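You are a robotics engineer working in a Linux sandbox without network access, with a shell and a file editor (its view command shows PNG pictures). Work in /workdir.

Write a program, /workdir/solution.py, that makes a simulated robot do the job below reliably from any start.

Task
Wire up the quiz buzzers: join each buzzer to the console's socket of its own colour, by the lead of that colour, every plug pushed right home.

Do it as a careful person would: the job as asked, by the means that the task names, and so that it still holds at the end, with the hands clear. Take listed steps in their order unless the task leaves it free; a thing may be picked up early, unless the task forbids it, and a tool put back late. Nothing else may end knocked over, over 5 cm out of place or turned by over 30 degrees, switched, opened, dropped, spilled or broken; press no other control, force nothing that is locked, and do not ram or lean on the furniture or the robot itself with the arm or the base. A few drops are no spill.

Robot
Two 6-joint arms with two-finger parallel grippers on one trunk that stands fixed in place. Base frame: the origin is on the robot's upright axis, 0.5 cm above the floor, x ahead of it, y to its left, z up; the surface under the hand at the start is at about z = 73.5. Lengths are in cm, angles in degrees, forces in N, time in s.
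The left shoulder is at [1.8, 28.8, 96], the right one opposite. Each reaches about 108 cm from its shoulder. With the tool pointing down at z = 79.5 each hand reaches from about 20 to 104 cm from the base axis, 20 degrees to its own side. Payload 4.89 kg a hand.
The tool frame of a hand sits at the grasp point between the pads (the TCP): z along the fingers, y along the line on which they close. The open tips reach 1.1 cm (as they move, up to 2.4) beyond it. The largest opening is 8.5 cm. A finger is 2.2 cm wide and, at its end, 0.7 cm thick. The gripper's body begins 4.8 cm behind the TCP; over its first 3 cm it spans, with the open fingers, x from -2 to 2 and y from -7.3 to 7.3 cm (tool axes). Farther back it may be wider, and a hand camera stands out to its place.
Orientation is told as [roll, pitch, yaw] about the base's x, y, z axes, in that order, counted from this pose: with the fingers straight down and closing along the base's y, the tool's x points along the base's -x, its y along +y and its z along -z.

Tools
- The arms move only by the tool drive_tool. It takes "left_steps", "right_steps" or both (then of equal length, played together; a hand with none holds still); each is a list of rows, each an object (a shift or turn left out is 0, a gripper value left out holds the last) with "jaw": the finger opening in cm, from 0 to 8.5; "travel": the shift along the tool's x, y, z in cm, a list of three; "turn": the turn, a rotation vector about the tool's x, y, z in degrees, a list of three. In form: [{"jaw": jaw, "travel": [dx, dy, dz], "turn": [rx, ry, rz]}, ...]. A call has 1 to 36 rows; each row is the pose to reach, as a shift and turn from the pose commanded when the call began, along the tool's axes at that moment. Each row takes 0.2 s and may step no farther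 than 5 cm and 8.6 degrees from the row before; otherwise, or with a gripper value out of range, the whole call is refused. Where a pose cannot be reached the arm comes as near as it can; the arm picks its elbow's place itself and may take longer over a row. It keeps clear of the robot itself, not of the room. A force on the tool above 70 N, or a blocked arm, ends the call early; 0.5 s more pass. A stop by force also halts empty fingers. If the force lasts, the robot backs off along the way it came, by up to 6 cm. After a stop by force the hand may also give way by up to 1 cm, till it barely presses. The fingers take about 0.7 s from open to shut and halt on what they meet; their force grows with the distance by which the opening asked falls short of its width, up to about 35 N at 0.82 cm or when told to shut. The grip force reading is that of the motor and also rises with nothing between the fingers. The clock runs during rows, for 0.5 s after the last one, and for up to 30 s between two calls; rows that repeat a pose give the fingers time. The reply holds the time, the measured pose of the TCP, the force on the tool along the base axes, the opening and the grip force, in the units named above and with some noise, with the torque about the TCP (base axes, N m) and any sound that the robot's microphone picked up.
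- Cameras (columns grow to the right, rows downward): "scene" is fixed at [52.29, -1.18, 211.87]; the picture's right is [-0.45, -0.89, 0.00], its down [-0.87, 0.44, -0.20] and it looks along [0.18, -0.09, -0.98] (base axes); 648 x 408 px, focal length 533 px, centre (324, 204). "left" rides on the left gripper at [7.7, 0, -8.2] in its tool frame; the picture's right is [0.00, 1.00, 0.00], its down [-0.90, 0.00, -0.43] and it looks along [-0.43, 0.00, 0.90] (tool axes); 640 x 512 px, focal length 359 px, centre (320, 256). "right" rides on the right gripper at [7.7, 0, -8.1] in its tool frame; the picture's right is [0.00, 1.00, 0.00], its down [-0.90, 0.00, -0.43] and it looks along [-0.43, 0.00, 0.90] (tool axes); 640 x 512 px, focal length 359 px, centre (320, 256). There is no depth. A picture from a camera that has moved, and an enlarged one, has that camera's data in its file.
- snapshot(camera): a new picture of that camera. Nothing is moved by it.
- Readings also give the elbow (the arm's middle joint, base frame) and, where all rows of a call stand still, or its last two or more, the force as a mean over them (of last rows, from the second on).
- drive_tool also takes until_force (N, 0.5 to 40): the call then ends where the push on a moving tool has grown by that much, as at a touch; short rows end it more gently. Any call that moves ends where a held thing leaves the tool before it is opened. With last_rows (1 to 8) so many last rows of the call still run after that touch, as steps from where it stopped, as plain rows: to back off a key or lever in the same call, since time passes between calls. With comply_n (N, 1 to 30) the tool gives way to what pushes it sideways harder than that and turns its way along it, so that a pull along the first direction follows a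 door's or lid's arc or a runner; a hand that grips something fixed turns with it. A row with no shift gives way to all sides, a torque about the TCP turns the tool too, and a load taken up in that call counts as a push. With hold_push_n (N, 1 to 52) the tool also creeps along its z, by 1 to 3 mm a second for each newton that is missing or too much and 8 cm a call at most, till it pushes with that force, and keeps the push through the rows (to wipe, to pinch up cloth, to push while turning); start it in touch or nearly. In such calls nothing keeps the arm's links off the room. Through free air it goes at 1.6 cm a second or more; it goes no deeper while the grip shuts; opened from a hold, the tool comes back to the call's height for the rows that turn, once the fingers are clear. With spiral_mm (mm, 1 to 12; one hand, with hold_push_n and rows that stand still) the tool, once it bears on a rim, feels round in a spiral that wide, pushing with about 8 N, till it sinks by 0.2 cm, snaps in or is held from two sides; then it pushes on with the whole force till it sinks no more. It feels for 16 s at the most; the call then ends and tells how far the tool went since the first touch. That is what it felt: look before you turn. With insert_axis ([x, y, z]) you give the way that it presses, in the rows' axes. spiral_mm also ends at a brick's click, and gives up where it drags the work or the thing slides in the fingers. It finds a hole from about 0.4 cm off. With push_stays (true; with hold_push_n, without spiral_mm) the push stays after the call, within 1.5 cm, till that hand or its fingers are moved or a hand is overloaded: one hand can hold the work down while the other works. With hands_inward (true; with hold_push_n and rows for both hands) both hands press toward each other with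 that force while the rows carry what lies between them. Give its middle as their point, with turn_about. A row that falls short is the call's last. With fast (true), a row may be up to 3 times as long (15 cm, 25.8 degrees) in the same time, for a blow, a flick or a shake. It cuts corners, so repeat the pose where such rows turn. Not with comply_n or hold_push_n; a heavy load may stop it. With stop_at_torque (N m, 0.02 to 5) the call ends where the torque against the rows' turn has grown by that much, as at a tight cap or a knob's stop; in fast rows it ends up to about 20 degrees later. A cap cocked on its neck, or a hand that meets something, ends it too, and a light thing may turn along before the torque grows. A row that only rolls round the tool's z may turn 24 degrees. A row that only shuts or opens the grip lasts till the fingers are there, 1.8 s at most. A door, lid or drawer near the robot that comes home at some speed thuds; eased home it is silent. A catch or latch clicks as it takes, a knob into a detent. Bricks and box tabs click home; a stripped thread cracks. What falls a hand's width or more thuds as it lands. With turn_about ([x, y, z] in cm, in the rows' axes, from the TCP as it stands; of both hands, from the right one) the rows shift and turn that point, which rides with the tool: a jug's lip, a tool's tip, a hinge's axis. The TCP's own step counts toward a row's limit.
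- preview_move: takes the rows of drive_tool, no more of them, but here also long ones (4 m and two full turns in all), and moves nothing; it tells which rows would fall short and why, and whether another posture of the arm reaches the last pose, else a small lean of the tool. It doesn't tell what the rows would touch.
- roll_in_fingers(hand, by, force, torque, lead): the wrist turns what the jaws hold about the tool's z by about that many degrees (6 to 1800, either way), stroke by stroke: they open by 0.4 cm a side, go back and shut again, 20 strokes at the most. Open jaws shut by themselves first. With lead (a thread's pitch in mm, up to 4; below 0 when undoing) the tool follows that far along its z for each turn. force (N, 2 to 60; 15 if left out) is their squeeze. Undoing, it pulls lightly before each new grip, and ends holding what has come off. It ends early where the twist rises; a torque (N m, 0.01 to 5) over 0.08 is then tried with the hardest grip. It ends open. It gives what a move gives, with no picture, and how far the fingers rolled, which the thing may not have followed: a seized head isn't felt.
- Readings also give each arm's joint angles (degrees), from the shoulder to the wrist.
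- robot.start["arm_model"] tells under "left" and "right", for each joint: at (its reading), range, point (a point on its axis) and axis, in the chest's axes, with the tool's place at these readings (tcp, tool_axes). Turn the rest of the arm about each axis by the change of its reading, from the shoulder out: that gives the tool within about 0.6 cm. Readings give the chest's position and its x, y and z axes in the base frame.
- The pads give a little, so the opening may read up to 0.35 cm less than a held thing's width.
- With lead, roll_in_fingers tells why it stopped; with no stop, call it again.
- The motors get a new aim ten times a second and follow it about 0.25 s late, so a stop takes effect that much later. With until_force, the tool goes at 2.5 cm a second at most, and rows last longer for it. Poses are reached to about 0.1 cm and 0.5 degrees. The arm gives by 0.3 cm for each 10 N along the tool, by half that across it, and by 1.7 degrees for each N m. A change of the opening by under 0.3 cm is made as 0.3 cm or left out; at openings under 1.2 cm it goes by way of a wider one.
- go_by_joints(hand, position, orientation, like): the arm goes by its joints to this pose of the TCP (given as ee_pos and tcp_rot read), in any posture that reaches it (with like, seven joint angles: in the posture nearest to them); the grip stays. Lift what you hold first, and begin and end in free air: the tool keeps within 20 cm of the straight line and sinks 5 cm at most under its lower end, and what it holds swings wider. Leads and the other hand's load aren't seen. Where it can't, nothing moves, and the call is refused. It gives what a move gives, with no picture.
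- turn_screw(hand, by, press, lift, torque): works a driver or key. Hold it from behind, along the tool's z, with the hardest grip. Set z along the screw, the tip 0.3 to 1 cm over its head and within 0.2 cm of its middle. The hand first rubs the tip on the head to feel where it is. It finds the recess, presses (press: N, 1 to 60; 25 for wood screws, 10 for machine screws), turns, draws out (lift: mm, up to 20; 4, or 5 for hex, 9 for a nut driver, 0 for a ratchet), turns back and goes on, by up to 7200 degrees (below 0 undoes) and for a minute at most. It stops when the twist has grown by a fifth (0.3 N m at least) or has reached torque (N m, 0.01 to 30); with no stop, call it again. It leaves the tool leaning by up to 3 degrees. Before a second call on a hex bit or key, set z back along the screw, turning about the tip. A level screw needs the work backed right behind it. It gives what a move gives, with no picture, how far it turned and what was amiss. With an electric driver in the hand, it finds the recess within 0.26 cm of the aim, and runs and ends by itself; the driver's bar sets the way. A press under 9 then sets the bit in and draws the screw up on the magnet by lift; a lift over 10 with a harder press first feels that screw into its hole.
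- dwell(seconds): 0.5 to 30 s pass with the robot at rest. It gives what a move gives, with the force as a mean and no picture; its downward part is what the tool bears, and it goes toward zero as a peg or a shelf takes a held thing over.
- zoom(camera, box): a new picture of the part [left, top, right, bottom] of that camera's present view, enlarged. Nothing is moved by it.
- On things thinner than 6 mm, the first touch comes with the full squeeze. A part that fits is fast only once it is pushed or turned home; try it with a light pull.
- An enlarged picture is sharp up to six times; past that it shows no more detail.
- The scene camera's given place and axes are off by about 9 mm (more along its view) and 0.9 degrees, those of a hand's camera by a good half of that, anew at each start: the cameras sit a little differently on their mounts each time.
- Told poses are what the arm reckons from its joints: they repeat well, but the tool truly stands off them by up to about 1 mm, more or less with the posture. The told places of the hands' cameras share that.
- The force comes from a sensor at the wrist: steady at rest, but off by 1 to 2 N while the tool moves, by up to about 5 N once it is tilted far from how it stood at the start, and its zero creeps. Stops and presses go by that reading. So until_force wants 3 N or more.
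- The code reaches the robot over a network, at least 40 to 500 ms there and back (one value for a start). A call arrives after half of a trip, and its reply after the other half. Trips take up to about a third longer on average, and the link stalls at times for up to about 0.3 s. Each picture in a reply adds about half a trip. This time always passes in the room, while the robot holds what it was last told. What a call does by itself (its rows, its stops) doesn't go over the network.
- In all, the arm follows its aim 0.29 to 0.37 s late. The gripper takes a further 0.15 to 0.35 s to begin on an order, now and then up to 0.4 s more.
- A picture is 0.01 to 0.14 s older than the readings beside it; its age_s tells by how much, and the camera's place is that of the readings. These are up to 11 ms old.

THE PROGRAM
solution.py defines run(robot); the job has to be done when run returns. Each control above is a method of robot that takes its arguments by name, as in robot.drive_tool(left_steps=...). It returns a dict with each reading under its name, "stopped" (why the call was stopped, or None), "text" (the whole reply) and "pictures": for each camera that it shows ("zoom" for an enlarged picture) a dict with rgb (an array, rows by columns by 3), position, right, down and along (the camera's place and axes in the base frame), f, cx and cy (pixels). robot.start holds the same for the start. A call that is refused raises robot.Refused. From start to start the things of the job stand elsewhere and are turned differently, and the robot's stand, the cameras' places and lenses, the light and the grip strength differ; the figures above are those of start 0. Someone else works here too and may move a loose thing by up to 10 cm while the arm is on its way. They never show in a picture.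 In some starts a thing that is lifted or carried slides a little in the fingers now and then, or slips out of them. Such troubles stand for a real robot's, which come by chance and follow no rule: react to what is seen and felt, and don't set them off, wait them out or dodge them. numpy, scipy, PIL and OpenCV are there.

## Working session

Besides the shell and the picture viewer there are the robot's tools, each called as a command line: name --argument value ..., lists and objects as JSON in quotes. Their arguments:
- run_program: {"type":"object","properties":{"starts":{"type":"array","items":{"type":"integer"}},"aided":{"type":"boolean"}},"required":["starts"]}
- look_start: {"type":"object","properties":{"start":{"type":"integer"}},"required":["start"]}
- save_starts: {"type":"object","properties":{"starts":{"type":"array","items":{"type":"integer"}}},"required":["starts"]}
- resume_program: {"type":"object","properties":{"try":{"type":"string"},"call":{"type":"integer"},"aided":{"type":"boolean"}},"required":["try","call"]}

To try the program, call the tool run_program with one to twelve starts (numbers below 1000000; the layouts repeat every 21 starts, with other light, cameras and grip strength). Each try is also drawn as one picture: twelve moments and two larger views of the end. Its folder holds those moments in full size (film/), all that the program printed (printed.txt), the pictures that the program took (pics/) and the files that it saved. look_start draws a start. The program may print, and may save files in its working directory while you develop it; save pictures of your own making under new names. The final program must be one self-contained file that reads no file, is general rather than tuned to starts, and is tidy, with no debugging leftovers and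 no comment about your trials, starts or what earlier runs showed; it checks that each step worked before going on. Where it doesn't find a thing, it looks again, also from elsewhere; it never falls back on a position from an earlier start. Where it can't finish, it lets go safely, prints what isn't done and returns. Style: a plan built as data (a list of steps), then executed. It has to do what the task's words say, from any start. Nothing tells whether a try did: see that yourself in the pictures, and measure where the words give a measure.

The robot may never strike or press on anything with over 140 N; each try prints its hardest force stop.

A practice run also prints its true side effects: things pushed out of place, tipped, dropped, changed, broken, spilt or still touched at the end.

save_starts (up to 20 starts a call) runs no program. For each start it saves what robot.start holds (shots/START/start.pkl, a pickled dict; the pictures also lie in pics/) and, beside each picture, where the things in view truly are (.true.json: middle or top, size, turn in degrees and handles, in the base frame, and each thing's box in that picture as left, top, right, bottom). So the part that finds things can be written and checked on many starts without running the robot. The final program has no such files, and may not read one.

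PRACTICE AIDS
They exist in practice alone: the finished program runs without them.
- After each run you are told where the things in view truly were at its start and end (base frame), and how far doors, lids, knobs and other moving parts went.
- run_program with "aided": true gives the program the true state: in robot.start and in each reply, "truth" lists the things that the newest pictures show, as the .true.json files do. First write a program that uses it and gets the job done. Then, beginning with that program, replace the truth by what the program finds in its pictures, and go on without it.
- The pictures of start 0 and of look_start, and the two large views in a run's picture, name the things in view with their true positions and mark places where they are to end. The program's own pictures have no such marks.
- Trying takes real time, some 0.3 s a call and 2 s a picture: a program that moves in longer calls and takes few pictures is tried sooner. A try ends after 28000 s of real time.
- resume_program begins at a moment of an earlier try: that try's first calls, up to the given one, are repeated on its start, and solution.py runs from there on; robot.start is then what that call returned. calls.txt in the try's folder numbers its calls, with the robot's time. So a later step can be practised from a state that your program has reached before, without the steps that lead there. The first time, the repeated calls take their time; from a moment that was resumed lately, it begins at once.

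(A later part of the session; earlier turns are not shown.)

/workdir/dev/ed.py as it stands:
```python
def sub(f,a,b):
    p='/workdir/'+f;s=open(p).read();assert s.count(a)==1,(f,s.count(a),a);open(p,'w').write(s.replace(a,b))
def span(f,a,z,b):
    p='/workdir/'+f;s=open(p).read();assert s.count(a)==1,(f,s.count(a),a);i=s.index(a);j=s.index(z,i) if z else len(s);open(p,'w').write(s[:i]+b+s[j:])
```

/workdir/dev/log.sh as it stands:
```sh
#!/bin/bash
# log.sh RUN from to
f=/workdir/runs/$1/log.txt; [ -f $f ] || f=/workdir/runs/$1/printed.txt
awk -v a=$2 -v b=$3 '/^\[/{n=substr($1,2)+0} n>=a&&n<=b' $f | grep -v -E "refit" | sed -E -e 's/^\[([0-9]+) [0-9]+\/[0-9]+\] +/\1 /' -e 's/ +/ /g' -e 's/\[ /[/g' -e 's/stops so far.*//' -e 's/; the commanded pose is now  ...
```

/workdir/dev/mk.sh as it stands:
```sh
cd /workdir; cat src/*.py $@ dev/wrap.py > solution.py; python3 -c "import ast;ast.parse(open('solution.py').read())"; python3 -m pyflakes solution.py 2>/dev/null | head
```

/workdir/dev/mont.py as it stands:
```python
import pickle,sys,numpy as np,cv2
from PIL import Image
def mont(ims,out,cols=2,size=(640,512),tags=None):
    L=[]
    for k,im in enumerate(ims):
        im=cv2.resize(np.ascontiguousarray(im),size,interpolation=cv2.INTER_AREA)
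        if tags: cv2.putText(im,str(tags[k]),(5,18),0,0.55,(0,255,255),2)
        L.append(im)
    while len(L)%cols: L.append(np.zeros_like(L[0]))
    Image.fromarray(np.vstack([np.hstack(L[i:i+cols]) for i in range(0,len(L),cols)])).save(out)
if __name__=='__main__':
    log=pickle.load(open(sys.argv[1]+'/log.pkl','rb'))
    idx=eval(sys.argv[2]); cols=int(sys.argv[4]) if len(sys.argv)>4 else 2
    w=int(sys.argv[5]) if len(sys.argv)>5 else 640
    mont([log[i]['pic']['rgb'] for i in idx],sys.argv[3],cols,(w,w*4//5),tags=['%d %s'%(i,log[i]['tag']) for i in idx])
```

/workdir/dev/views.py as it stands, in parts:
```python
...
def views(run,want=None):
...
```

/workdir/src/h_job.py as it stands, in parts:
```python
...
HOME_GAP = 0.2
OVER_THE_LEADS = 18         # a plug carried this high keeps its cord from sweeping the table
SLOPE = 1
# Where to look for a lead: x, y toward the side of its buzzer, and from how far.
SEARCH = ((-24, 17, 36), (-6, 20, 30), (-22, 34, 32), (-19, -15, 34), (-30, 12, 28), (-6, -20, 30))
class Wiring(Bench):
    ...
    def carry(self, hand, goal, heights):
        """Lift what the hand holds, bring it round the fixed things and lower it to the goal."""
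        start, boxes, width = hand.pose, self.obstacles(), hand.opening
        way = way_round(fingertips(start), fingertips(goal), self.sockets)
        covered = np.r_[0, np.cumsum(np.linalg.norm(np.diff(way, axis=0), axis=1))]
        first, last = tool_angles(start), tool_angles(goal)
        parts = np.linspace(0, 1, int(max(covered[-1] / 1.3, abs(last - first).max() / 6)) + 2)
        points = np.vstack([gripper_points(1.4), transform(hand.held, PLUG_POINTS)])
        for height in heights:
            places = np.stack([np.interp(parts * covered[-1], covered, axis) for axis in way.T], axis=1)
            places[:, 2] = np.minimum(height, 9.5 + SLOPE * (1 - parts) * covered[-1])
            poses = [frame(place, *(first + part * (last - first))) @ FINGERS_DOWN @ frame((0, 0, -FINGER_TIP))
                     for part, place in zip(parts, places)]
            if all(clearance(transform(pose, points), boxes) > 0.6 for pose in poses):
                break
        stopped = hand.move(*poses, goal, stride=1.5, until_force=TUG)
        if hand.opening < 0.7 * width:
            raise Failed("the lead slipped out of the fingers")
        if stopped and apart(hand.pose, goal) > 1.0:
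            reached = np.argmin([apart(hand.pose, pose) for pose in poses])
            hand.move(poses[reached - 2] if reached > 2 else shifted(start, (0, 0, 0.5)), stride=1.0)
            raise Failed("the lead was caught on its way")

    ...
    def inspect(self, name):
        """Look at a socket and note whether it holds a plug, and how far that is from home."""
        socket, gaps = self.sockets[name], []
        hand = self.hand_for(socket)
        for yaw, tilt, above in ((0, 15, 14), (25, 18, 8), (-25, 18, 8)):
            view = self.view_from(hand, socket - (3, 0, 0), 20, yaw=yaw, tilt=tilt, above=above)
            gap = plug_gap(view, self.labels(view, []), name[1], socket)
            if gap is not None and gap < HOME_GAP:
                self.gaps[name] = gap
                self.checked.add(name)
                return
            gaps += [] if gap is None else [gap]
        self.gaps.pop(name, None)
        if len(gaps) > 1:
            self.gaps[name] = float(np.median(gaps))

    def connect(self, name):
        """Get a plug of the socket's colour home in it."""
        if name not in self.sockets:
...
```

View /workdir/out/b.png

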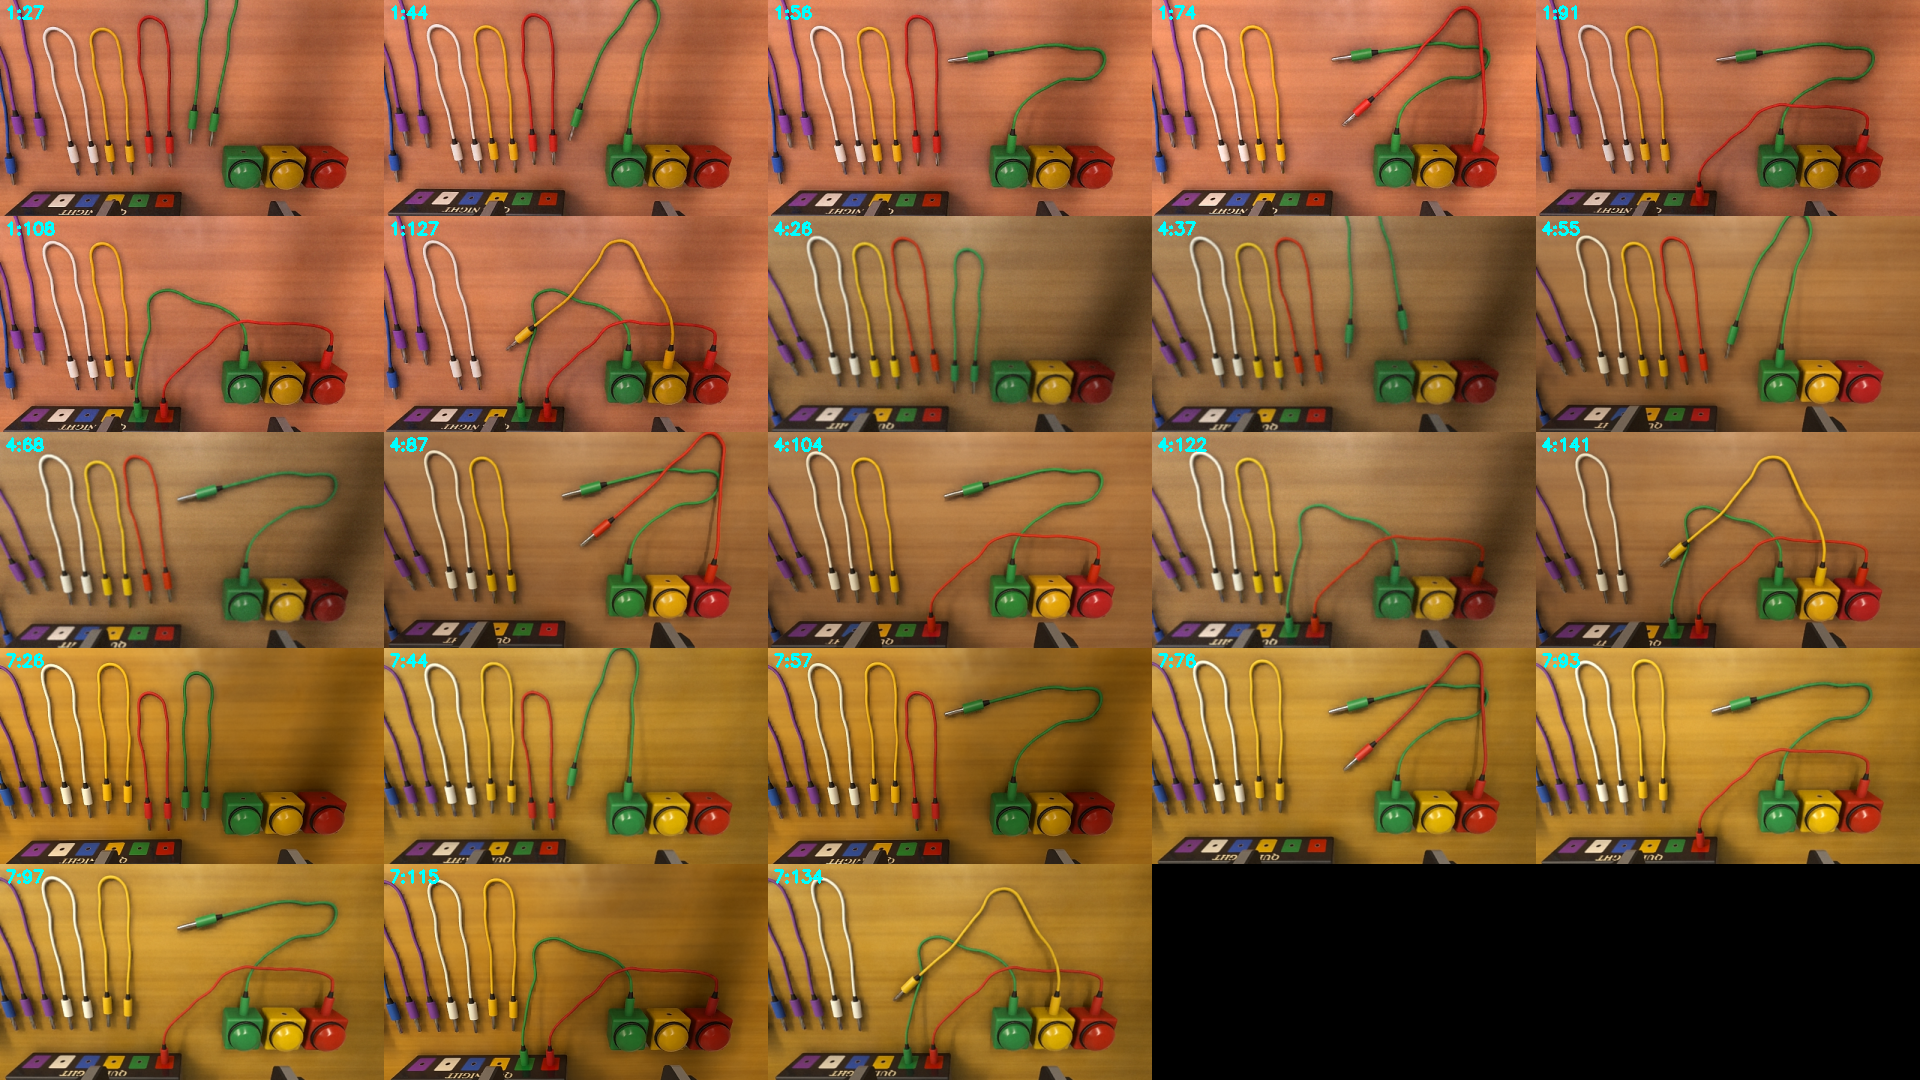

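View /workdir/out/a.png

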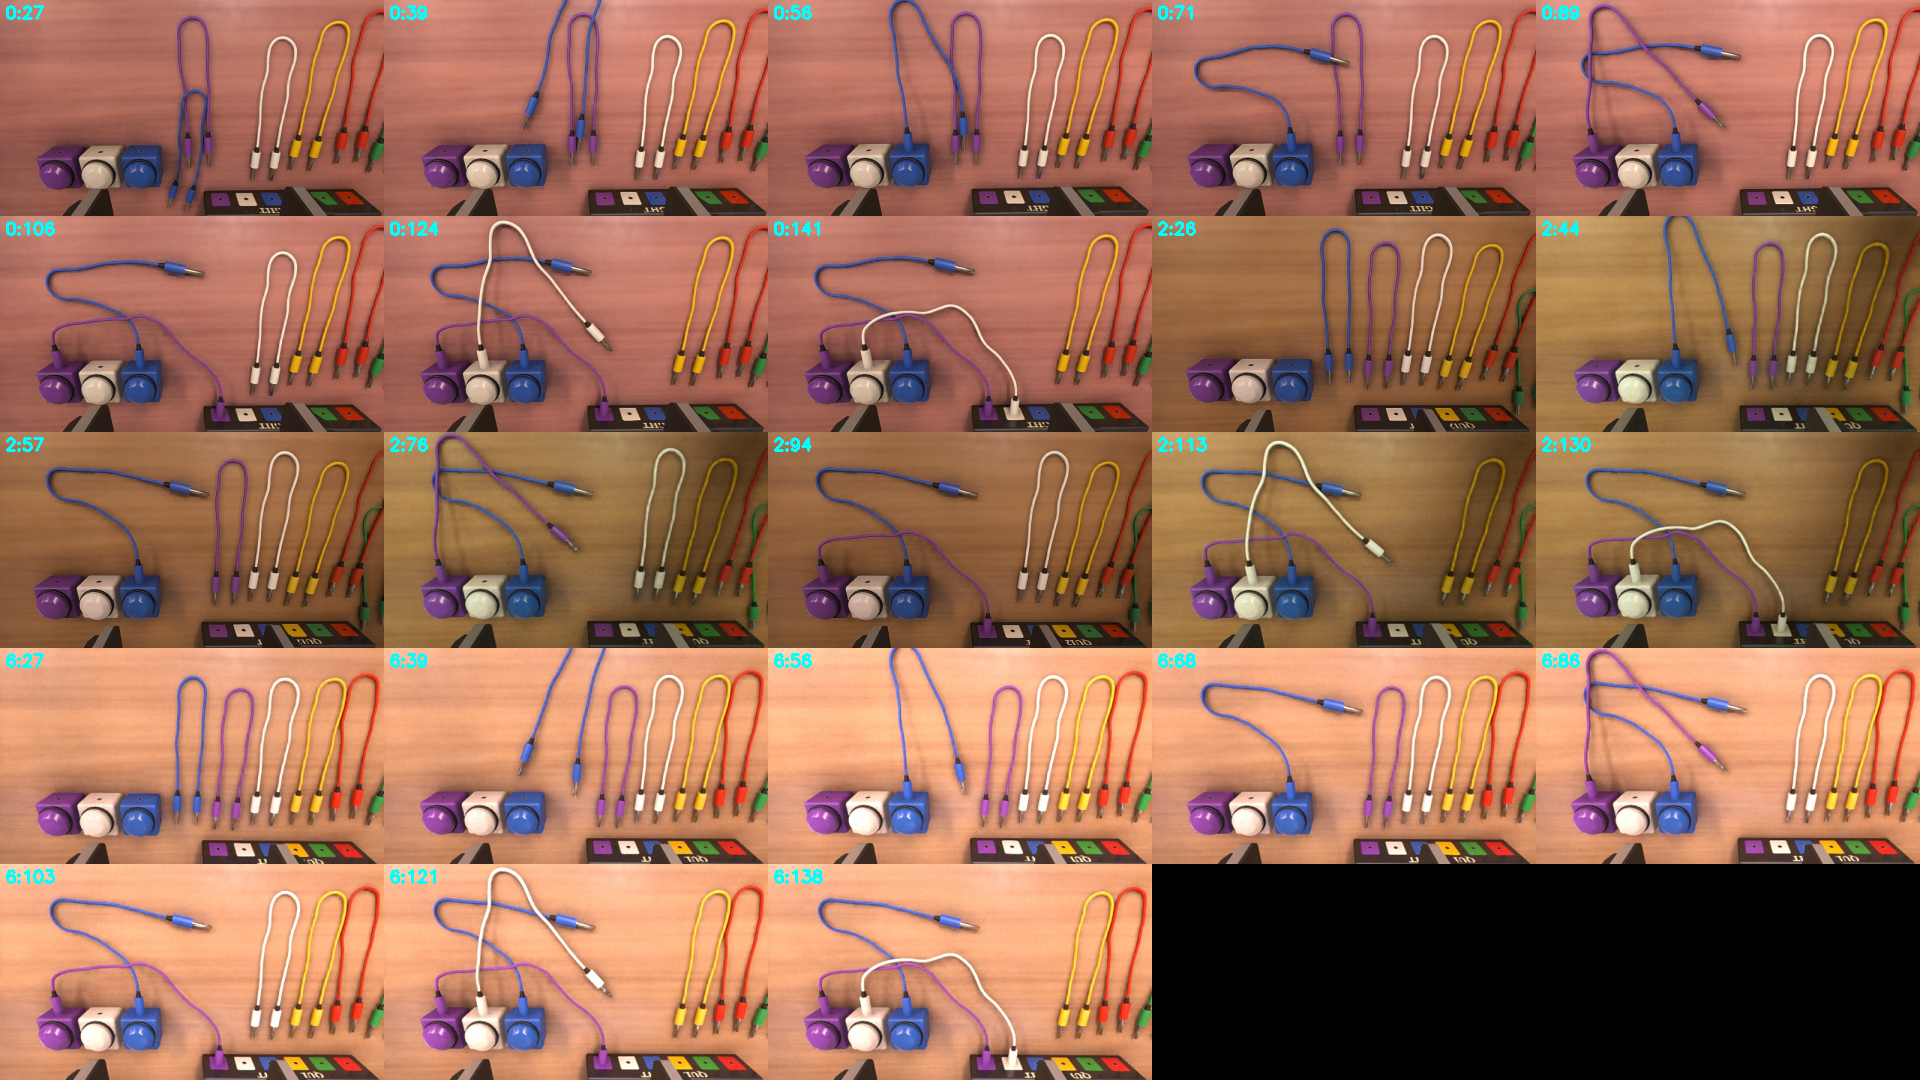

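```bash
cd /workdir/dev; python3 - <<'E'
from ed import *
sub('src/h_job.py','''OVER_THE_LEADS = 18         # a plug carried this high keeps its cord from sweeping the table
SLOPE = 1
''','''OVER_THE_LEADS = 16         # a plug carried this high keeps its cord from sweeping the table
''')
sub('src/h_job.py','9.5 + SLOPE * (1 - parts)','9.5 + (1 - parts)')
sub('src/h_job.py','''            if gap is not None and gap < HOME_GAP:
                self.gaps[name] = gap
                self.checked.add(name)
                return
            gaps += [] if gap is None else [gap]
        self.gaps.pop(name, None)
        if len(gaps) > 1:
            self.gaps[name] = float(np.median(gaps))
''','''            gaps += [] if gap is None else [gap]
            if len(gaps) > 1 or min(gaps, default=np.inf) < HOME_GAP:
                self.gaps[name] = min(gaps)
                self.checked.add(name)
                return
        self.gaps.pop(name, None)
''')
E
sh mk.sh
```

```text
(no output)
```

run_program --starts '[113,114,115,116,117,118,119,120,121,122,123,124]' --aided true

```text
start 113: the program ran to its end; ended at 922 s after 297 calls; force stops 0; side effects: none; picture: runs/012_start113/film.png
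truly, at the start (base frame, cm): red lead middle [70.0, -5.3, 73.4]; red jack plug middle [82.3, -4.7, 73.8], turned -96.0 degrees; red jack plug middle [81.9, -8.3, 73.8], turned -96.0 degrees; yellow lead middle [69.2, -12.4, 73.4]; yellow jack plug middle [81.5, -11.9, 73.8], turned -96.0 degrees; yellow jack plug middle [81.2, -15.4, 73.8], turned -96.0 degrees; green lead middle [71.6, 2.1, 73.4]; green jack plug middle [83.9, 2.4, 73.8], turned -97.0 degrees; green jack plug middle [83.5, -1.2, 73.8], turned -97.0 degrees; blue lead middle [78.9, -37.7, 73.4]; blue jack plug middle [89.9, -40.4, 73.8], turned -95.0 degrees; blue jack plug middle [89.6, -44.0, 73.8], turned -95.0 degrees; white lead middle [67.1, -20.0, 73.4]; white jack plug middle [79.5, -19.5, 73.8], turned -96.0 degrees; white jack plug middle [79.1, -23.1, 73.8], turned -96.0 degrees; purple lead middle [65.0, -26.9, 73.4]
truly, at the end (base frame, cm): red lead middle [77.3, 7.7, 76.0]; red jack plug middle [82.0, 22.1, 76.3], turned -96.0 degrees; red jack plug middle [89.2, -6.0, 76.3], turned -96.0 degrees; yellow lead middle [77.3, 0.2, 75.8]; yellow jack plug middle [81.3, 15.3, 76.3], turned -96.0 degrees; yellow jack plug middle [88.2, -15.5, 76.2], turned -96.0 degrees; green lead middle [74.2, -2.3, 74.6]; green jack plug middle [80.6, 8.5, 76.2], turned -96.0 degrees; green jack plug middle [88.7, -10.8, 76.2], turned -96.0 degrees; blue lead middle [72.5, -27.9, 74.7]; blue jack plug middle [87.6, -20.3, 76.2], turned -96.0 degrees; blue jack plug middle [75.4, -42.4, 76.2], turned -96.0 degrees; white lead middle [72.0, -34.7, 75.2]; white jack plug middle [87.2, -25.1, 76.3], turned -96.0 degrees; white jack plug middle [74.6, -49.1, 76.3], turned -96.0 degrees; purple lead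 middle [72.1, -40.8, 75.7]
297 All twelve plugs are home.

start 114: the program ran to its end; ended at 1057 s after 374 calls; force stops 0; side effects: none; picture: runs/012_start114/film.png
truly, at the start (base frame, cm): red lead middle [73.7, -6.4, 74.6]; red jack plug middle [86.0, -7.3, 75.0], turned -103.0 degrees; red jack plug middle [85.2, -10.8, 75.0], turned -103.0 degrees; yellow lead middle [74.1, -12.6, 74.6]; yellow jack plug middle [86.3, -14.6, 75.0], turned -108.0 degrees; yellow jack plug middle [85.2, -18.0, 75.0], turned -108.0 degrees; green lead middle [71.5, 4.3, 74.6]; green jack plug middle [83.4, 0.9, 75.0], turned -114.0 degrees; green jack plug middle [81.9, -2.4, 75.0], turned -114.0 degrees; blue lead middle [66.0, -35.5, 74.6]; blue jack plug middle [78.4, -35.3, 75.0], turned -97.0 degrees; blue jack plug middle [77.9, -38.9, 75.0], turned -97.0 degrees; white lead middle [72.4, -19.4, 74.6]; white jack plug middle [84.6, -21.8, 75.0], turned -110.0 degrees; white jack plug middle [83.4, -25.2, 75.0], turned -110.0 degrees; purple lead middle [70.3, -27.6, 74.6]
truly, at the end (base frame, cm): red lead middle [82.6, 5.6, 77.2]; red jack plug middle [89.0, 19.3, 77.5], turned -102.0 degrees; red jack plug middle [92.7, -9.4, 77.5], turned -103.0 degrees; yellow lead middle [81.7, -1.9, 77.1]; yellow jack plug middle [87.5, 12.6, 77.5], turned -102.0 degrees; yellow jack plug middle [90.6, -18.8, 77.5], turned -103.0 degrees; green lead middle [78.4, -3.9, 75.7]; green jack plug middle [86.0, 6.0, 77.5], turned -103.0 degrees; green jack plug middle [91.7, -14.1, 77.5], turned -103.0 degrees; blue lead middle [73.2, -30.1, 75.9]; blue jack plug middle [89.6, -23.5, 77.5], turned -103.0 degrees; blue jack plug middle [74.7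, -43.9, 77.5], turned -103.0 degrees; white lead middle [72.8, -36.5, 77.0]; white jack plug middle [73.2, -50.5, 77.5], turned -103.0 degrees; white jack plug middle [88.5, -28.2, 77.5], turned -103.0 degrees; purple lead middle [71.6, -41.9, 77.1]
116 connect console green - the plug is not home
240 connect console purple - the plug is not home
280 connect buzzer white - the pin did not find the hole
374 All twelve plugs are home.

start 115: the program ran to its end; ended at 891 s after 285 calls; force stops 0; side effects: none; picture: runs/012_start115/film.png
truly, at the start (base frame, cm): red lead middle [71.2, -0.4, 75.2]; red jack plug middle [83.6, -0.7, 75.6], turned -100.0 degrees; red jack plug middle [83.0, -4.3, 75.6], turned -100.0 degrees; yellow lead middle [68.4, -7.3, 75.2]; yellow jack plug middle [80.8, -7.4, 75.6], turned -99.0 degrees; yellow jack plug middle [80.2, -11.0, 75.6], turned -99.0 degrees; green lead middle [67.7, 5.9, 75.2]; green jack plug middle [80.1, 6.8, 75.6], turned -94.0 degrees; green jack plug middle [79.8, 3.2, 75.6], turned -94.0 degrees; blue lead middle [62.8, -28.1, 75.2]; blue jack plug middle [75.1, -29.0, 75.6], turned -103.0 degrees; blue jack plug middle [74.3, -32.5, 75.6], turned -103.0 degrees; white lead middle [66.7, -14.2, 75.2]; white jack plug middle [79.1, -14.6, 75.6], turned -101.0 degrees; white jack plug middle [78.5, -18.1, 75.6], turned -101.0 degrees; purple lead middle [67.1, -22.9, 75.2]
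truly, at the end (base frame, cm): red lead middle [76.9, 11.5, 77.8]; red jack plug middle [81.8, 25.8, 78.1], turned -96.0 degrees; red jack plug middle [88.8, -2.3, 78.1], turned -97.0 degrees; yellow lead middle [76.9, 4.0, 77.7]; yellow jack plug middle [81.1, 19.1, 78.1], turned -96.0 degrees; yellow jack plug middle [87.7, -11.8, 78.1], turned -97.0 degrees; green lead middle [73.8, 1.6, 76.5]; green jack plug middle [80.3, 12.3, 78.1], turned -96.0 degrees; green jack plug middle [88.2, -7.0, 78.1], turned -96.0 degrees; blue lead middle [71.6, -25.0, 76.6]; blue jack plug middle [87.2, -16.6, 78.1], turned -96.0 degrees; blue jack plug middle [74.7, -38.5, 78.1], turned -96.0 degrees; white lead middle [71.3, -30.9, 77.2]; white jack plug middle [86.7, -21.4, 78.1], turned -96.0 degrees; white jack plug middle [73.9, -45.3, 78.1], turned -97.0 degrees; purple lead middle [71.4, -36.9, 77.5]
285 All twelve plugs are home.

start 116: the program ran to its end; ended at 849 s after 283 calls; force stops 0; side effects: none; picture: runs/012_start116/film.png
truly, at the start (base frame, cm): red lead middle [65.6, -26.0, 74.3]; red jack plug middle [76.7, -31.5, 74.7], turned -125.0 degrees; red jack plug middle [74.6, -34.4, 74.7], turned -125.0 degrees; yellow lead middle [62.7, -32.2, 74.3]; yellow jack plug middle [73.4, -38.2, 74.7], turned -128.0 degrees; yellow jack plug middle [71.2, -41.1, 74.7], turned -128.0 degrees; green lead middle [75.3, -27.6, 74.3]; green jack plug middle [86.2, -30.0, 74.7], turned -90.0 degrees; green jack plug middle [86.2, -33.6, 74.7], turned -90.0 degrees; blue lead middle [48.0, -46.3, 74.3]; blue jack plug middle [58.1, -53.5, 74.7], turned -134.0 degrees; blue jack plug middle [55.6, -56.1, 74.7], turned -134.0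 degrees; white lead middle [58.4, -37.1, 74.3]; white jack plug middle [69.1, -43.4, 74.7], turned -129.0 degrees; white jack plug middle [66.8, -46.2, 74.7], turned -129.0 degrees; purple lead middle [53.8, -43.5, 74.3]
truly, at the end (base frame, cm): red lead middle [80.1, -19.2, 76.7]; red jack plug middle [91.9, -9.8, 77.2], turned -128.0 degrees; red jack plug middle [83.0, -37.3, 77.2], turned -129.0 degrees; yellow lead middle [76.2, -25.9, 76.8]; yellow jack plug middle [87.7, -15.1, 77.2], turned -128.0 degrees; yellow jack plug middle [77.1, -44.9, 77.2], turned -128.0 degrees; green lead middle [72.9, -25.6, 75.6]; green jack plug middle [83.5, -20.5, 77.2], turned -128.0 degrees; green jack plug middle [80.1, -41.1, 77.2], turned -128.0 degrees; blue lead middle [56.5, -47.6, 75.6]; blue jack plug middle [74.1, -48.7, 77.2], turned -128.0 degrees; blue jack plug middle [52.0, -60.8, 77.2], turned -128.0 degrees; white lead middle [53.2, -52.5, 76.2]; white jack plug middle [71.2, -52.5, 77.2], turned -128.0 degrees; white jack plug middle [47.8, -66.1, 77.2], turned -128.0 degrees; purple lead middle [50.0, -57.6, 76.6]
283 All twelve plugs are home.

start 117: the program ran to its end; ended at 1962 s after 759 calls; force stops 0; side effects: none; picture: runs/012_start117/film.png
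truly, at the start (base frame, cm): red lead middle [68.8, 25.7, 73.9]; red jack plug middle [80.5, 28.8, 74.2], turned -83.0 degrees; red jack plug middle [81.4, 25.4, 74.2], turned -84.0 degrees; yellow lead middle [71.1, 18.1, 73.8]; yellow jack plug middle [82.8, 22.2, 74.2], turned -79.0 degrees; yellow jack plug middle [83.5, 18.7, 74.2], turned -79.0 degrees; green lead middle [71.1, 30.8, 74.0]; green jack plug middle [82.5, 35.6, 74.2], turned -75.0 degrees; green jack plug middle [83.2, 33.0, 74.2], turned -72.0 degrees; blue lead middle [68.5, -3.4, 73.8]; blue jack plug middle [80.4, 0.1, 74.2], turned -82.0 degrees; blue jack plug middle [80.9, -3.4, 74.2], turned -82.0 degrees; white lead middle [73.5, 12.5, 73.8]; white jack plug middle [85.5, 15.6, 74.2], turned -84.0 degrees; white jack plug middle [85.9, 12.0, 74.2], turned -84.0 degrees; purple lead middle [75.3, 6.1, 73.8]
truly, at the end (base frame, cm): red lead middle [78.7, 42.0, 75.9]; red jack plug middle [91.1, 30.0, 76.7], turned -85.0 degrees; red jack plug middle [78.4, 56.0, 76.7], turned -84.0 degrees; yellow lead middle [78.3, 33.5, 76.4]; yellow jack plug middle [79.1, 49.3, 76.7], turned -84.0 degrees; yellow jack plug middle [92.1, 20.4, 76.7], turned -84.0 degrees; green lead middle [75.7, 30.7, 75.1]; green jack plug middle [79.8, 42.5, 76.7], turned -84.0 degrees; green jack plug middle [91.6, 25.2, 76.7], turned -84.0 degrees; blue lead middle [79.2, 4.3, 75.0]; blue jack plug middle [92.6, 15.7, 76.7], turned -84.0 degrees; blue jack plug middle [85.0, -8.4, 76.7], turned -85.0 degrees; white lead middle [80.8, -1.9, 76.1]; white jack plug middle [85.7, -15.2, 76.7], turned -85.0 degrees; white jack plug middle [93.0, 10.9, 76.7], turned -84.0 degrees; purple lead middle [81.5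, -7.8, 76.1]
280 connect buzzer white - the pin did not find the hole
317 connect buzzer white - the pin did not find the hole
354 connect buzzer white - the pin did not find the hole
391 connect buzzer white - the pin did not find the hole
427 connect buzzer white - the lead was caught on its way
466 connect buzzer white - the pin did not find the hole
503 connect buzzer white - the pin did not find the hole
540 connect buzzer white - the pin did not find the hole
616 connect buzzer white - the pin did not find the hole
666 connect buzzer white - the pin did not find the hole
703 connect buzzer white - the pin did not find the hole
759 All twelve plugs are home.

start 118: the program ran to its end; ended at 920 s after 296 calls; force stops 0; side effects: none; picture: runs/012_start118/film.png
truly, at the start (base frame, cm): red lead middle [71.5, -5.9, 74.7]; red jack plug middle [83.8, -6.5, 75.1], turned -101.0 degrees; red jack plug middle [83.1, -10.0, 75.1], turned -101.0 degrees; yellow lead middle [66.1, -12.3, 74.7]; yellow jack plug middle [78.5, -12.4, 75.1], turned -99.0 degrees; yellow jack plug middle [77.9, -15.9, 75.1], turned -99.0 degrees; green lead middle [71.7, 1.6, 74.7]; green jack plug middle [84.1, 1.1, 75.1], turned -100.0 degrees; green jack plug middle [83.4, -2.4, 75.1], turned -100.0 degrees; blue lead middle [78.3, -35.3, 75.2]; blue jack plug middle [89.3, -41.4, 75.1], turned -137.0 degrees; blue jack plug middle [86.7, -43.9, 75.1], turned -137.0 degrees; white lead middle [69.0, -18.7, 74.7]; white jack plug middle [81.3, -19.9, 75.1], turned -104.0 degrees; white jack plug middle [80.5, -23.4, 75.1], turned -104.0 degrees; purple lead middle [68.0, -35.4, 74.7]
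truly, at the end (base frame, cm): red lead middle [80.1, 6.3, 77.3]; red jack plug middle [86.2, 20.2, 77.6], turned -101.0 degrees; red jack plug middle [90.6, -8.5, 77.6], turned -102.0 degrees; yellow lead middle [79.3, -1.2, 77.1]; yellow jack plug middle [84.8, 13.5, 77.6], turned -101.0 degrees; yellow jack plug middle [88.7, -17.8, 77.6], turned -102.0 degrees; green lead middle [76.1, -3.3, 75.9]; green jack plug middle [83.5, 6.8, 77.6], turned -101.0 degrees; green jack plug middle [89.6, -13.2, 77.6], turned -102.0 degrees; blue lead middle [71.5, -29.9, 76.0]; blue jack plug middle [87.7, -22.6, 77.5], turned -102.0 degrees; blue jack plug middle [73.3, -43.3, 77.6], turned -102.0 degrees; white lead middle [70.7, -35.4, 76.5]; white jack plug middle [86.8, -27.3, 77.6], turned -101.0 degrees; white jack plug middle [72.0, -50.0, 77.6], turned -102.0 degrees; purple lead middle [70.1, -41.4, 76.9]
147 connect console yellow - the plug is not home
296 All twelve plugs are home.

start 119: the program ran to its end; ended at 878 s after 298 calls; force stops 0; side effects: none; picture: runs/012_start119/film.png
truly, at the start (base frame, cm): red lead middle [68.5, 16.4, 74.8]; red jack plug middle [80.6, 19.0, 75.2], turned -86.0 degrees; red jack plug middle [80.8, 15.4, 75.2], turned -86.0 degrees; yellow lead middle [67.3, 7.5, 74.8]; yellow jack plug middle [79.0, 11.6, 75.2], turned -79.0 degrees; yellow jack plug middle [79.7, 8.1, 75.2], turned -79.0 degrees; green lead middle [69.3, 22.5, 74.8]; green jack plug middle [81.1, 26.3, 75.2], turned -80.0 degrees; green jack plug middle [81.7, 22.8, 75.2], turned -80.0 degrees; blue lead middle [69.3, -11.8, 74.8]; blue jack plug middle [81.4, -9.1, 75.2], turned -86.0 degrees; blue jack plug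 middle [81.6, -12.7, 75.2], turned -86.0 degrees; white lead middle [69.2, 2.0, 74.8]; white jack plug middle [81.3, 4.8, 75.2], turned -85.0 degrees; white jack plug middle [81.6, 1.2, 75.2], turned -85.0 degrees; purple lead middle [69.8, -5.2, 74.8]
truly, at the end (base frame, cm): red lead middle [73.0, 30.4, 77.4]; red jack plug middle [75.0, 45.4, 77.7], turned -85.0 degrees; red jack plug middle [87.2, 19.1, 77.7], turned -86.0 degrees; yellow lead middle [74.4, 23.0, 77.2]; yellow jack plug middle [75.6, 38.7, 77.7], turned -85.0 degrees; yellow jack plug middle [87.9, 9.6, 77.7], turned -86.0 degrees; green lead middle [71.8, 20.1, 76.0]; green jack plug middle [76.1, 31.9, 77.7], turned -85.0 degrees; green jack plug middle [87.5, 14.4, 77.7], turned -86.0 degrees; blue lead middle [74.6, -6.5, 76.1]; blue jack plug middle [88.3, 4.8, 77.7], turned -85.0 degrees; blue jack plug middle [80.2, -19.1, 77.7], turned -86.0 degrees; white lead middle [75.5, -12.3, 76.7]; white jack plug middle [88.7, 0.0, 77.7], turned -85.0 degrees; white jack plug middle [80.8, -25.9, 77.7], turned -86.0 degrees; purple lead middle [76.6, -18.1, 77.1]
298 All twelve plugs are home.

start 120: the program ran to its end; ended at 1009 s after 320 calls; force stops 0; side effects: none; picture: runs/012_start120/film.png
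truly, at the start (base frame, cm): red lead middle [69.2, 0.3, 73.8]; red jack plug middle [81.5, -0.1, 74.2], turned -100.0 degrees; red jack plug middle [80.8, -3.7, 74.2], turned -100.0 degrees; yellow lead middle [68.9, -8.6, 73.8]; yellow jack plug middle [81.3, -7.4, 74.2], turned -93.0 degrees; yellow jack plug middle [81.1, -11.0, 74.2], turned -93.0 degrees; green lead middle [68.6, 6.8, 73.8]; green jack plug middle [81.0, 7.3, 74.2], turned -96.0 degrees; green jack plug middle [80.6, 3.8, 74.2], turned -96.0 degrees; blue lead middle [66.6, -30.7, 73.8]; blue jack plug middle [78.9, -29.1, 74.2], turned -91.0 degrees; blue jack plug middle [78.8, -32.7, 74.2], turned -91.0 degrees; white lead middle [65.2, -14.6, 73.8]; white jack plug middle [77.6, -14.4, 74.2], turned -97.0 degrees; white jack plug middle [77.1, -17.9, 74.2], turned -97.0 degrees; purple lead middle [70.3, -22.1, 73.8]
truly, at the end (base frame, cm): red lead middle [76.0, 11.9, 76.4]; red jack plug middle [80.1, 26.5, 76.7], turned -93.0 degrees; red jack plug middle [88.6, -1.2, 76.7], turned -93.0 degrees; yellow lead middle [76.4, 4.4, 76.2]; yellow jack plug middle [79.7, 19.7, 76.7], turned -93.0 degrees; yellow jack plug middle [88.1, -10.8, 76.7], turned -93.0 degrees; green lead middle [73.5, 1.8, 75.1]; green jack plug middle [79.4, 12.9, 76.7], turned -93.0 degrees; green jack plug middle [88.4, -6.0, 76.7], turned -93.0 degrees; blue lead middle [72.7, -24.9, 75.1]; blue jack plug middle [87.8, -15.6, 76.7], turned -93.0 degrees; blue jack plug middle [76.6, -38.2, 76.7], turned -93.0 degrees; white lead middle [72.8, -30.8, 75.7]; white jack plug middle [87.6, -20.4, 76.7], turned -93.0 degrees; white jack plug middle [76.2, -45.0, 76.7], turned -94.0 degrees; purple lead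 middle [73.2, -36.8, 76.1]
159 connect console yellow - the plug is not home
320 All twelve plugs are home.

start 121: the program ran to its end; ended at 917 s after 307 calls; force stops 0; side effects: none; picture: runs/012_start121/film.png
truly, at the start (base frame, cm): red lead middle [72.1, -5.0, 74.7]; red jack plug middle [84.4, -4.2, 75.1], turned -95.0 degrees; red jack plug middle [84.1, -7.8, 75.1], turned -95.0 degrees; yellow lead middle [69.5, -11.3, 74.7]; yellow jack plug middle [81.8, -11.4, 75.1], turned -99.0 degrees; yellow jack plug middle [81.3, -14.9, 75.1], turned -99.0 degrees; green lead middle [72.0, 1.9, 74.7]; green jack plug middle [84.3, 2.4, 75.1], turned -96.0 degrees; green jack plug middle [84.0, -1.1, 75.1], turned -96.0 degrees; blue lead middle [78.6, -34.0, 74.7]; blue jack plug middle [90.5, -38.0, 75.1], turned -131.0 degrees; blue jack plug middle [88.1, -40.7, 75.1], turned -131.0 degrees; white lead middle [69.9, -20.9, 74.7]; white jack plug middle [82.1, -18.7, 75.1], turned -89.0 degrees; white jack plug middle [82.2, -22.3, 75.1], turned -89.0 degrees; purple lead middle [66.9, -31.0, 74.7]
truly, at the end (base frame, cm): red lead middle [78.6, 7.7, 77.2]; red jack plug middle [83.3, 22.0, 77.5], turned -95.0 degrees; red jack plug middle [90.5, -6.0, 77.5], turned -96.0 degrees; yellow lead middle [78.6, 0.1, 77.1]; yellow jack plug middle [82.6, 15.3, 77.5], turned -95.0 degrees; yellow jack plug middle [89.6, -15.5, 77.6], turned -96.0 degrees; green lead middle [75.6, -2.3, 75.9]; green jack plug middle [81.9, 8.5, 77.5], turned -95.0 degrees; green jack plug middle [90.1, -10.8, 77.5], turned -96.0 degrees; blue lead middle [73.9, -30.1, 76.0]; blue jack plug middle [89.1, -20.3, 77.5], turned -96.0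 degrees; blue jack plug middle [76.9, -42.4, 77.5], turned -96.0 degrees; white lead middle [73.6, -34.1, 76.7]; white jack plug middle [88.6, -25.1, 77.5], turned -96.0 degrees; white jack plug middle [76.2, -49.2, 77.5], turned -96.0 degrees; purple lead middle [73.4, -40.8, 76.8]
307 All twelve plugs are home.

start 122: the program ran to its end; ended at 863 s after 309 calls; force stops 0; side effects: none; picture: runs/012_start122/film.png
truly, at the start (base frame, cm): red lead middle [66.1, 22.0, 74.3]; red jack plug middle [78.0, 25.5, 74.7], turned -82.0 degrees; red jack plug middle [78.5, 21.9, 74.7], turned -82.0 degrees; yellow lead middle [69.3, 15.6, 74.3]; yellow jack plug middle [81.4, 18.3, 74.7], turned -86.0 degrees; yellow jack plug middle [81.6, 14.7, 74.7], turned -86.0 degrees; green lead middle [72.2, 30.1, 74.3]; green jack plug middle [84.3, 32.9, 74.7], turned -85.0 degrees; green jack plug middle [84.6, 29.3, 74.7], turned -85.0 degrees; blue lead middle [69.5, -6.3, 74.3]; blue jack plug middle [81.6, -3.5, 74.7], turned -85.0 degrees; blue jack plug middle [81.9, -7.1, 74.7], turned -85.0 degrees; white lead middle [70.1, 9.3, 74.3]; white jack plug middle [82.4, 10.9, 74.7], turned -91.0 degrees; white jack plug middle [82.4, 7.3, 74.7], turned -91.0 degrees; purple lead middle [71.4, 1.7, 74.3]
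truly, at the end (base frame, cm): red lead middle [76.0, 37.2, 76.9]; red jack plug middle [78.6, 52.1, 77.2], turned -87.0 degrees; red jack plug middle [89.7, 25.3, 77.2], turned -88.0 degrees; yellow lead middle [77.1, 29.7, 76.8]; yellow jack plug middle [78.9, 45.3, 77.2], turned -87.0 degrees; yellow jack plug middle [90.1, 15.7, 77.2], turned -88.0 degrees; green lead middle [74.4, 26.9, 75.5]; green jack plug middle [79.1, 38.5, 77.2], turned -87.0 degrees; green jack plug middle [89.9, 20.5, 77.2], turned -88.0 degrees; blue lead middle [76.1, 0.2, 75.6]; blue jack plug middle [90.3, 10.9, 77.2], turned -87.0 degrees; blue jack plug middle [81.2, -12.7, 77.2], turned -88.0 degrees; white lead middle [76.8, -5.6, 76.2]; white jack plug middle [90.5, 6.1, 77.2], turned -87.0 degrees; white jack plug middle [81.5, -19.5, 77.2], turned -88.0 degrees; purple lead middle [77.7, -11.6, 76.6]
155 connect console yellow - the plug is not home
309 All twelve plugs are home.

start 123: the program ran to its end; ended at 964 s after 309 calls; force stops 0; side effects: none; picture: runs/012_start123/film.png
truly, at the start (base frame, cm): red lead middle [72.1, -13.3, 74.1]; red jack plug middle [84.4, -14.5, 74.5], turned -104.0 degrees; red jack plug middle [83.5, -18.0, 74.5], turned -104.0 degrees; yellow lead middle [71.2, -22.1, 74.1]; yellow jack plug middle [83.6, -22.0, 74.5], turned -98.0 degrees; yellow jack plug middle [83.1, -25.5, 74.5], turned -98.0 degrees; green lead middle [73.8, -3.5, 74.1]; green jack plug middle [85.7, -7.0, 74.5], turned -115.0 degrees; green jack plug middle [84.2, -10.3, 74.5], turned -115.0 degrees; blue lead middle [65.0, -41.2, 74.1]; blue jack plug middle [77.4, -42.5, 74.5], turned -104.0 degrees; blue jack plug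 middle [76.5, -45.9, 74.5], turned -104.0 degrees; white lead middle [67.3, -27.0, 74.1]; white jack plug middle [79.6, -28.3, 74.5], turned -105.0 degrees; white jack plug middle [78.7, -31.8, 74.5], turned -105.0 degrees; purple lead middle [67.1, -34.1, 74.1]
truly, at the end (base frame, cm): red lead middle [81.2, -1.5, 76.7]; red jack plug middle [88.0, 12.0, 77.0], turned -104.0 degrees; red jack plug middle [91.0, -16.8, 77.0], turned -104.0 degrees; yellow lead middle [80.2, -9.0, 76.5]; yellow jack plug middle [86.3, 5.4, 77.0], turned -104.0 degrees; yellow jack plug middle [88.7, -26.1, 76.9], turned -104.0 degrees; green lead middle [76.8, -11.0, 75.3]; green jack plug middle [84.6, -1.2, 77.0], turned -104.0 degrees; green jack plug middle [89.9, -21.5, 77.0], turned -104.0 degrees; blue lead middle [70.9, -37.0, 75.4]; blue jack plug middle [87.5, -30.8, 76.9], turned -104.0 degrees; blue jack plug middle [72.2, -50.8, 77.0], turned -104.0 degrees; white lead middle [69.9, -42.8, 76.0]; white jack plug middle [86.3, -35.4, 77.0], turned -104.0 degrees; white jack plug middle [70.5, -57.4, 77.0], turned -104.0 degrees; purple lead middle [69.1, -48.7, 76.3]
309 All twelve plugs are home.

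start 124: the program ran to its end; ended at 971 s after 297 calls; force stops 0; side effects: none; picture: runs/012_start124/film.png
truly, at the start (base frame, cm): red lead middle [72.9, 1.3, 74.1]; red jack plug middle [85.2, 1.9, 74.5], turned -95.0 degrees; red jack plug middle [84.9, -1.7, 74.5], turned -95.0 degrees; yellow lead middle [71.3, -4.8, 74.1]; yellow jack plug middle [83.6, -5.0, 74.5], turned -99.0 degrees; yellow jack plug middle [83.1, -8.5, 74.5], turned -99.0 degrees; green lead middle [70.1, 10.1, 74.1]; green jack plug middle [82.5, 9.8, 74.5], turned -100.0 degrees; green jack plug middle [81.9, 6.3, 74.5], turned -100.0 degrees; blue lead middle [64.2, -26.9, 74.1]; blue jack plug middle [76.6, -26.6, 74.5], turned -97.0 degrees; blue jack plug middle [76.2, -30.1, 74.5], turned -97.0 degrees; white lead middle [68.9, -12.5, 74.1]; white jack plug middle [81.3, -12.1, 74.5], turned -96.0 degrees; white jack plug middle [80.9, -15.6, 74.5], turned -96.0 degrees; purple lead middle [66.3, -20.7, 74.1]
truly, at the end (base frame, cm): red lead middle [78.0, 14.7, 76.7]; red jack plug middle [82.9, 29.0, 77.0], turned -96.0 degrees; red jack plug middle [89.8, 0.9, 77.0], turned -97.0 degrees; yellow lead middle [77.9, 7.2, 76.6]; yellow jack plug middle [82.1, 22.3, 77.0], turned -96.0 degrees; yellow jack plug middle [88.7, -8.6, 77.0], turned -97.0 degrees; green lead middle [74.9, 4.8, 75.2]; green jack plug middle [81.3, 15.5, 77.0], turned -96.0 degrees; green jack plug middle [89.2, -3.9, 77.0], turned -97.0 degrees; blue lead middle [72.6, -21.9, 75.4]; blue jack plug middle [88.2, -13.4, 77.0], turned -96.0 degrees; blue jack plug middle [75.7, -35.4, 77.0], turned -97.0 degrees; white lead middle [72.3, -27.7, 76.1]; white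 jack plug middle [87.6, -18.2, 77.0], turned -96.0 degrees; white jack plug middle [74.9, -42.1, 77.0], turned -97.0 degrees; purple lead middle [72.3, -33.7, 76.4]
297 All twelve plugs are home.
```

```bash
cd /workdir/dev; ls ../runs/012_start117; sh log.sh 012_start117 244 282 200 | grep -v " look "; python3 - <<'E'
from views import *
V=views('012_start117',lambda d:'aim' in d['tag'] and 244<d['n']<300)
W=views('012_start114',lambda d:'aim' in d['tag'] and 250<d['n']<270)
L=list(V.items())[:8]+list(W.items())[:4]
mont([v.rgb for n,v in L],'/workdir/out/a.png',4,(480,384),[str(n) for n,v in L])
E
```

```text
calls.txt
film
film.png
log.txt
pics
printed.txt
solution.py
views.pkl
244 l 2 [-1.84 -11.95 5.3 ] [0.1 -16.8 -1.9] F [-13.2 1. 0. ] w 1.45 
245 l 1 [-1.84 -11.94 5.31] [0.1 -16.8 -1.9] F [0.3 -0.5 -0.1] w 2.31 
246 l 2 {until: 7} [-3.77 -11.89 12.55] [0.1 -17.5 -1.9] F [0.8 -0.2 -0.7] w 2.31 
247 l 1 {until: 7} [-2.19 -11.57 14.59] [0. -15.1 -0.1] F [0.3 -0.5 -0.3] w 8.51 
248 plug_gap purple [0. -12. 3.2] -0.08535355758947238
248 === connect (buzzer, white)
249 l 14 {until: 7} [-40.62 22.21 32.49] [0. 0.1 -5.7] F [0.6 -0.1 -0.5] w 8.51 
250 r 12 [-16.94 -17.94 27.16] [-0. 0.2 -0.6] F [-0.3 -0.4 -0.5] w 8.51 
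251 best_grasp (buzzer, white) right [-8.48 -5.33 0.7 -0. 2.06] behind 0.0 tc 0.0 (True, -0.3, 0.7, 0, 2.2, 18, 0, 0) cost -0.1
252 r 5 [-12.26 -10.92 13.21] [-0.1 0.4 0.4] F [0.1 0.4 -0.3] w 8.51 
253 best_grasp (buzzer, white) right [-8.46 -5.39 0.7 -0. 0.42] behind 0.0 tc 0.0 (True, -0.3, 0.7, 0, 2.2, 18, 0, 0) cost -0.1
254 r 5 [-11.1 -5.43 8.11] [0.2 -18.2 0.2] F [-1.1 0.4 0.6] w 2.24 
255 best_fit [-0.02 -0.02 0.13 0.53 0.08] 0.77
256 r 11 {until: 4} [-9.46 -5.42 2.83] [0.1 -17.3 0.8] F [-0.6 0.1 0.3] w 2.24 
257 r 1 [-9.47 -5.43 2.85] [0. -17.3 0.8] F [-0.2 0. -0.3] w 1.45 
258 r 36 {until: 7} [-16.97 -31.12 13.04] [-0.2 -17.9 -0.1] F [-0.2 1. 0. ] w 1.45 
259 r 7 {until: 7} [-17.28 -32.29 5.11] [-0.2 -17.9 -0.1] F [0.2 0.1 0.1] w 1.45 
260 best_fit [-0.22 0.12 0.1 1.7 3.17] 0.60
260 aim (buzzer, white) [0. -0.04 0.01] [-16.5 -32.18 3.19 1.64 2.99] bite 2.15
261 r 17 {until: 7} [-15.56 -32.54 5.13] [0.3 -19.8 -3.5] F [-2.1 0.5 -0.3] w 1.45 stopped in row 9 : FORCE
262 r 3 [-16.98 -32.52 5.11] [-0.1 -19.5 -2.8] F [-0.2 0.4 -0.7] w 1.45 
263 best_fit [0.06 -0. 0.03 -2.49 -0. ] 0.59
263 aim (buzzer, white) [0. 0.29 -0.07] [-16.08 -32.45 3.25 -2.45 0.33] bite 2.25
264 r 16 {until: 7} [-15.45 -32.14 5.03] [0.2 -16.7 -3.4] F [-1.2 0.1 -0.5] w 1.45 stopped in row 9 : FORCE
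265 r 4 [-16.96 -32.18 5.05] [-0.2 -17.1 -2.9] F [0.3 0.4 -0.4] w 1.45 
266 best_fit [-0.26 0.03 0.05 4.58 0.29] 0.59
266 aim (buzzer, white) [0. 0.01 0. ] [-16.39 -32.07 3.2 4.53 0.48] bite 2.25
267 r 16 {until: 7} [-15.58 -32.47 5.24] [0.4 -21.9 -3.6] F [-1.9 0.8 -0.6] w 1.45 stopped in row 7 : FORCE
268 r 3 [-16.89 -32.45 5.29] [0. -21.6 -3.5] F [0.5 1. -1. ] w 1.45 
269 best_fit [-0.03 -0. 0.04 -1.01 -0.05] 0.59
269 aim (buzzer, white) [0. 0. 0.] [-16.22 -32.36 3.53 -0.98 -0.1 ] bite 2.35
270 r 17 {until: 7} [-15.56 -32.52 4.61] [0.6 -20.8 -3.7] F [-1.5 0.7 -0.7] w 1.45 stopped in row 7 : FORCE
271 r 3 [-16.8 -32.44 4.84] [0.2 -20.5 -3.6] F [0.1 0.6 -0.5] w 1.45 
272 best_fit [0.14 -0.02 0. -3.03 -0.14] 0.59
272 aim (buzzer, white) [0. 0.22 0.04] [-16.03 -32.36 3.07 -2.92 -0.27] bite 2.30
273 r 16 {until: 7} [-14.59 -32.07 5.1 ] [-0.1 -17.4 -3.2] F [-0.5 0.8 0. ] w 1.45 stopped in row 14 : FORCE
274 r 5 [-16.85 -31.92 5. ] [-0.1 -17.5 -3.1] F [-0.5 0.2 0.2] w 1.45 
275 best_fit [-0.14 0.01 -0.03 1.84 -0.53] 0.60
275 aim (buzzer, white) [0. -0.01 -0.02] [-16.31 -31.83 3.16 1.93 -0.4 ] bite 2.30
276 r 17 {until: 7} [-15.5 -32.75 4.98] [0. -19.4 -2.8] F [-1. 0.8 -0.8] w 1.45 stopped in row 8 : FORCE
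277 r 3 [-16.73 -32.73 5. ] [0. -19.4 -2.8] F [-0.5 1.2 -0.5] w 1.45 
278 r 22 {until: 7} [-18.7 -14.12 3.39] [0.3 -19.7 -2.9] F [-0.5 0.8 -0.2] w 1.45 
279 r 2 {until: 4} [-18.67 -14.12 3. ] [0.3 -19.7 -2.9] F [-0.8 0.9 -0.3] w 1.45 
280 r 1 [-18.68 -14.12 3. ] [0.3 -19.7 -2.9] F [-1. 0.7 -0.2] w 2.28 
280 !!! connect buzzer white - the pin did not find the hole
280 === connect (buzzer, white)
281 r 3 {until: 7} [-22.07 -14.05 12.48] [0.3 -19.7 -2.9] F [-0.2 0.8 -1.3] w 2.28 
282 r 6 {until: 7} [-11.9 -32.97 14.7 ] [-0.1 -14.9 -0. ] F [-0.8 0.9 -0.2] w 8.48 
```

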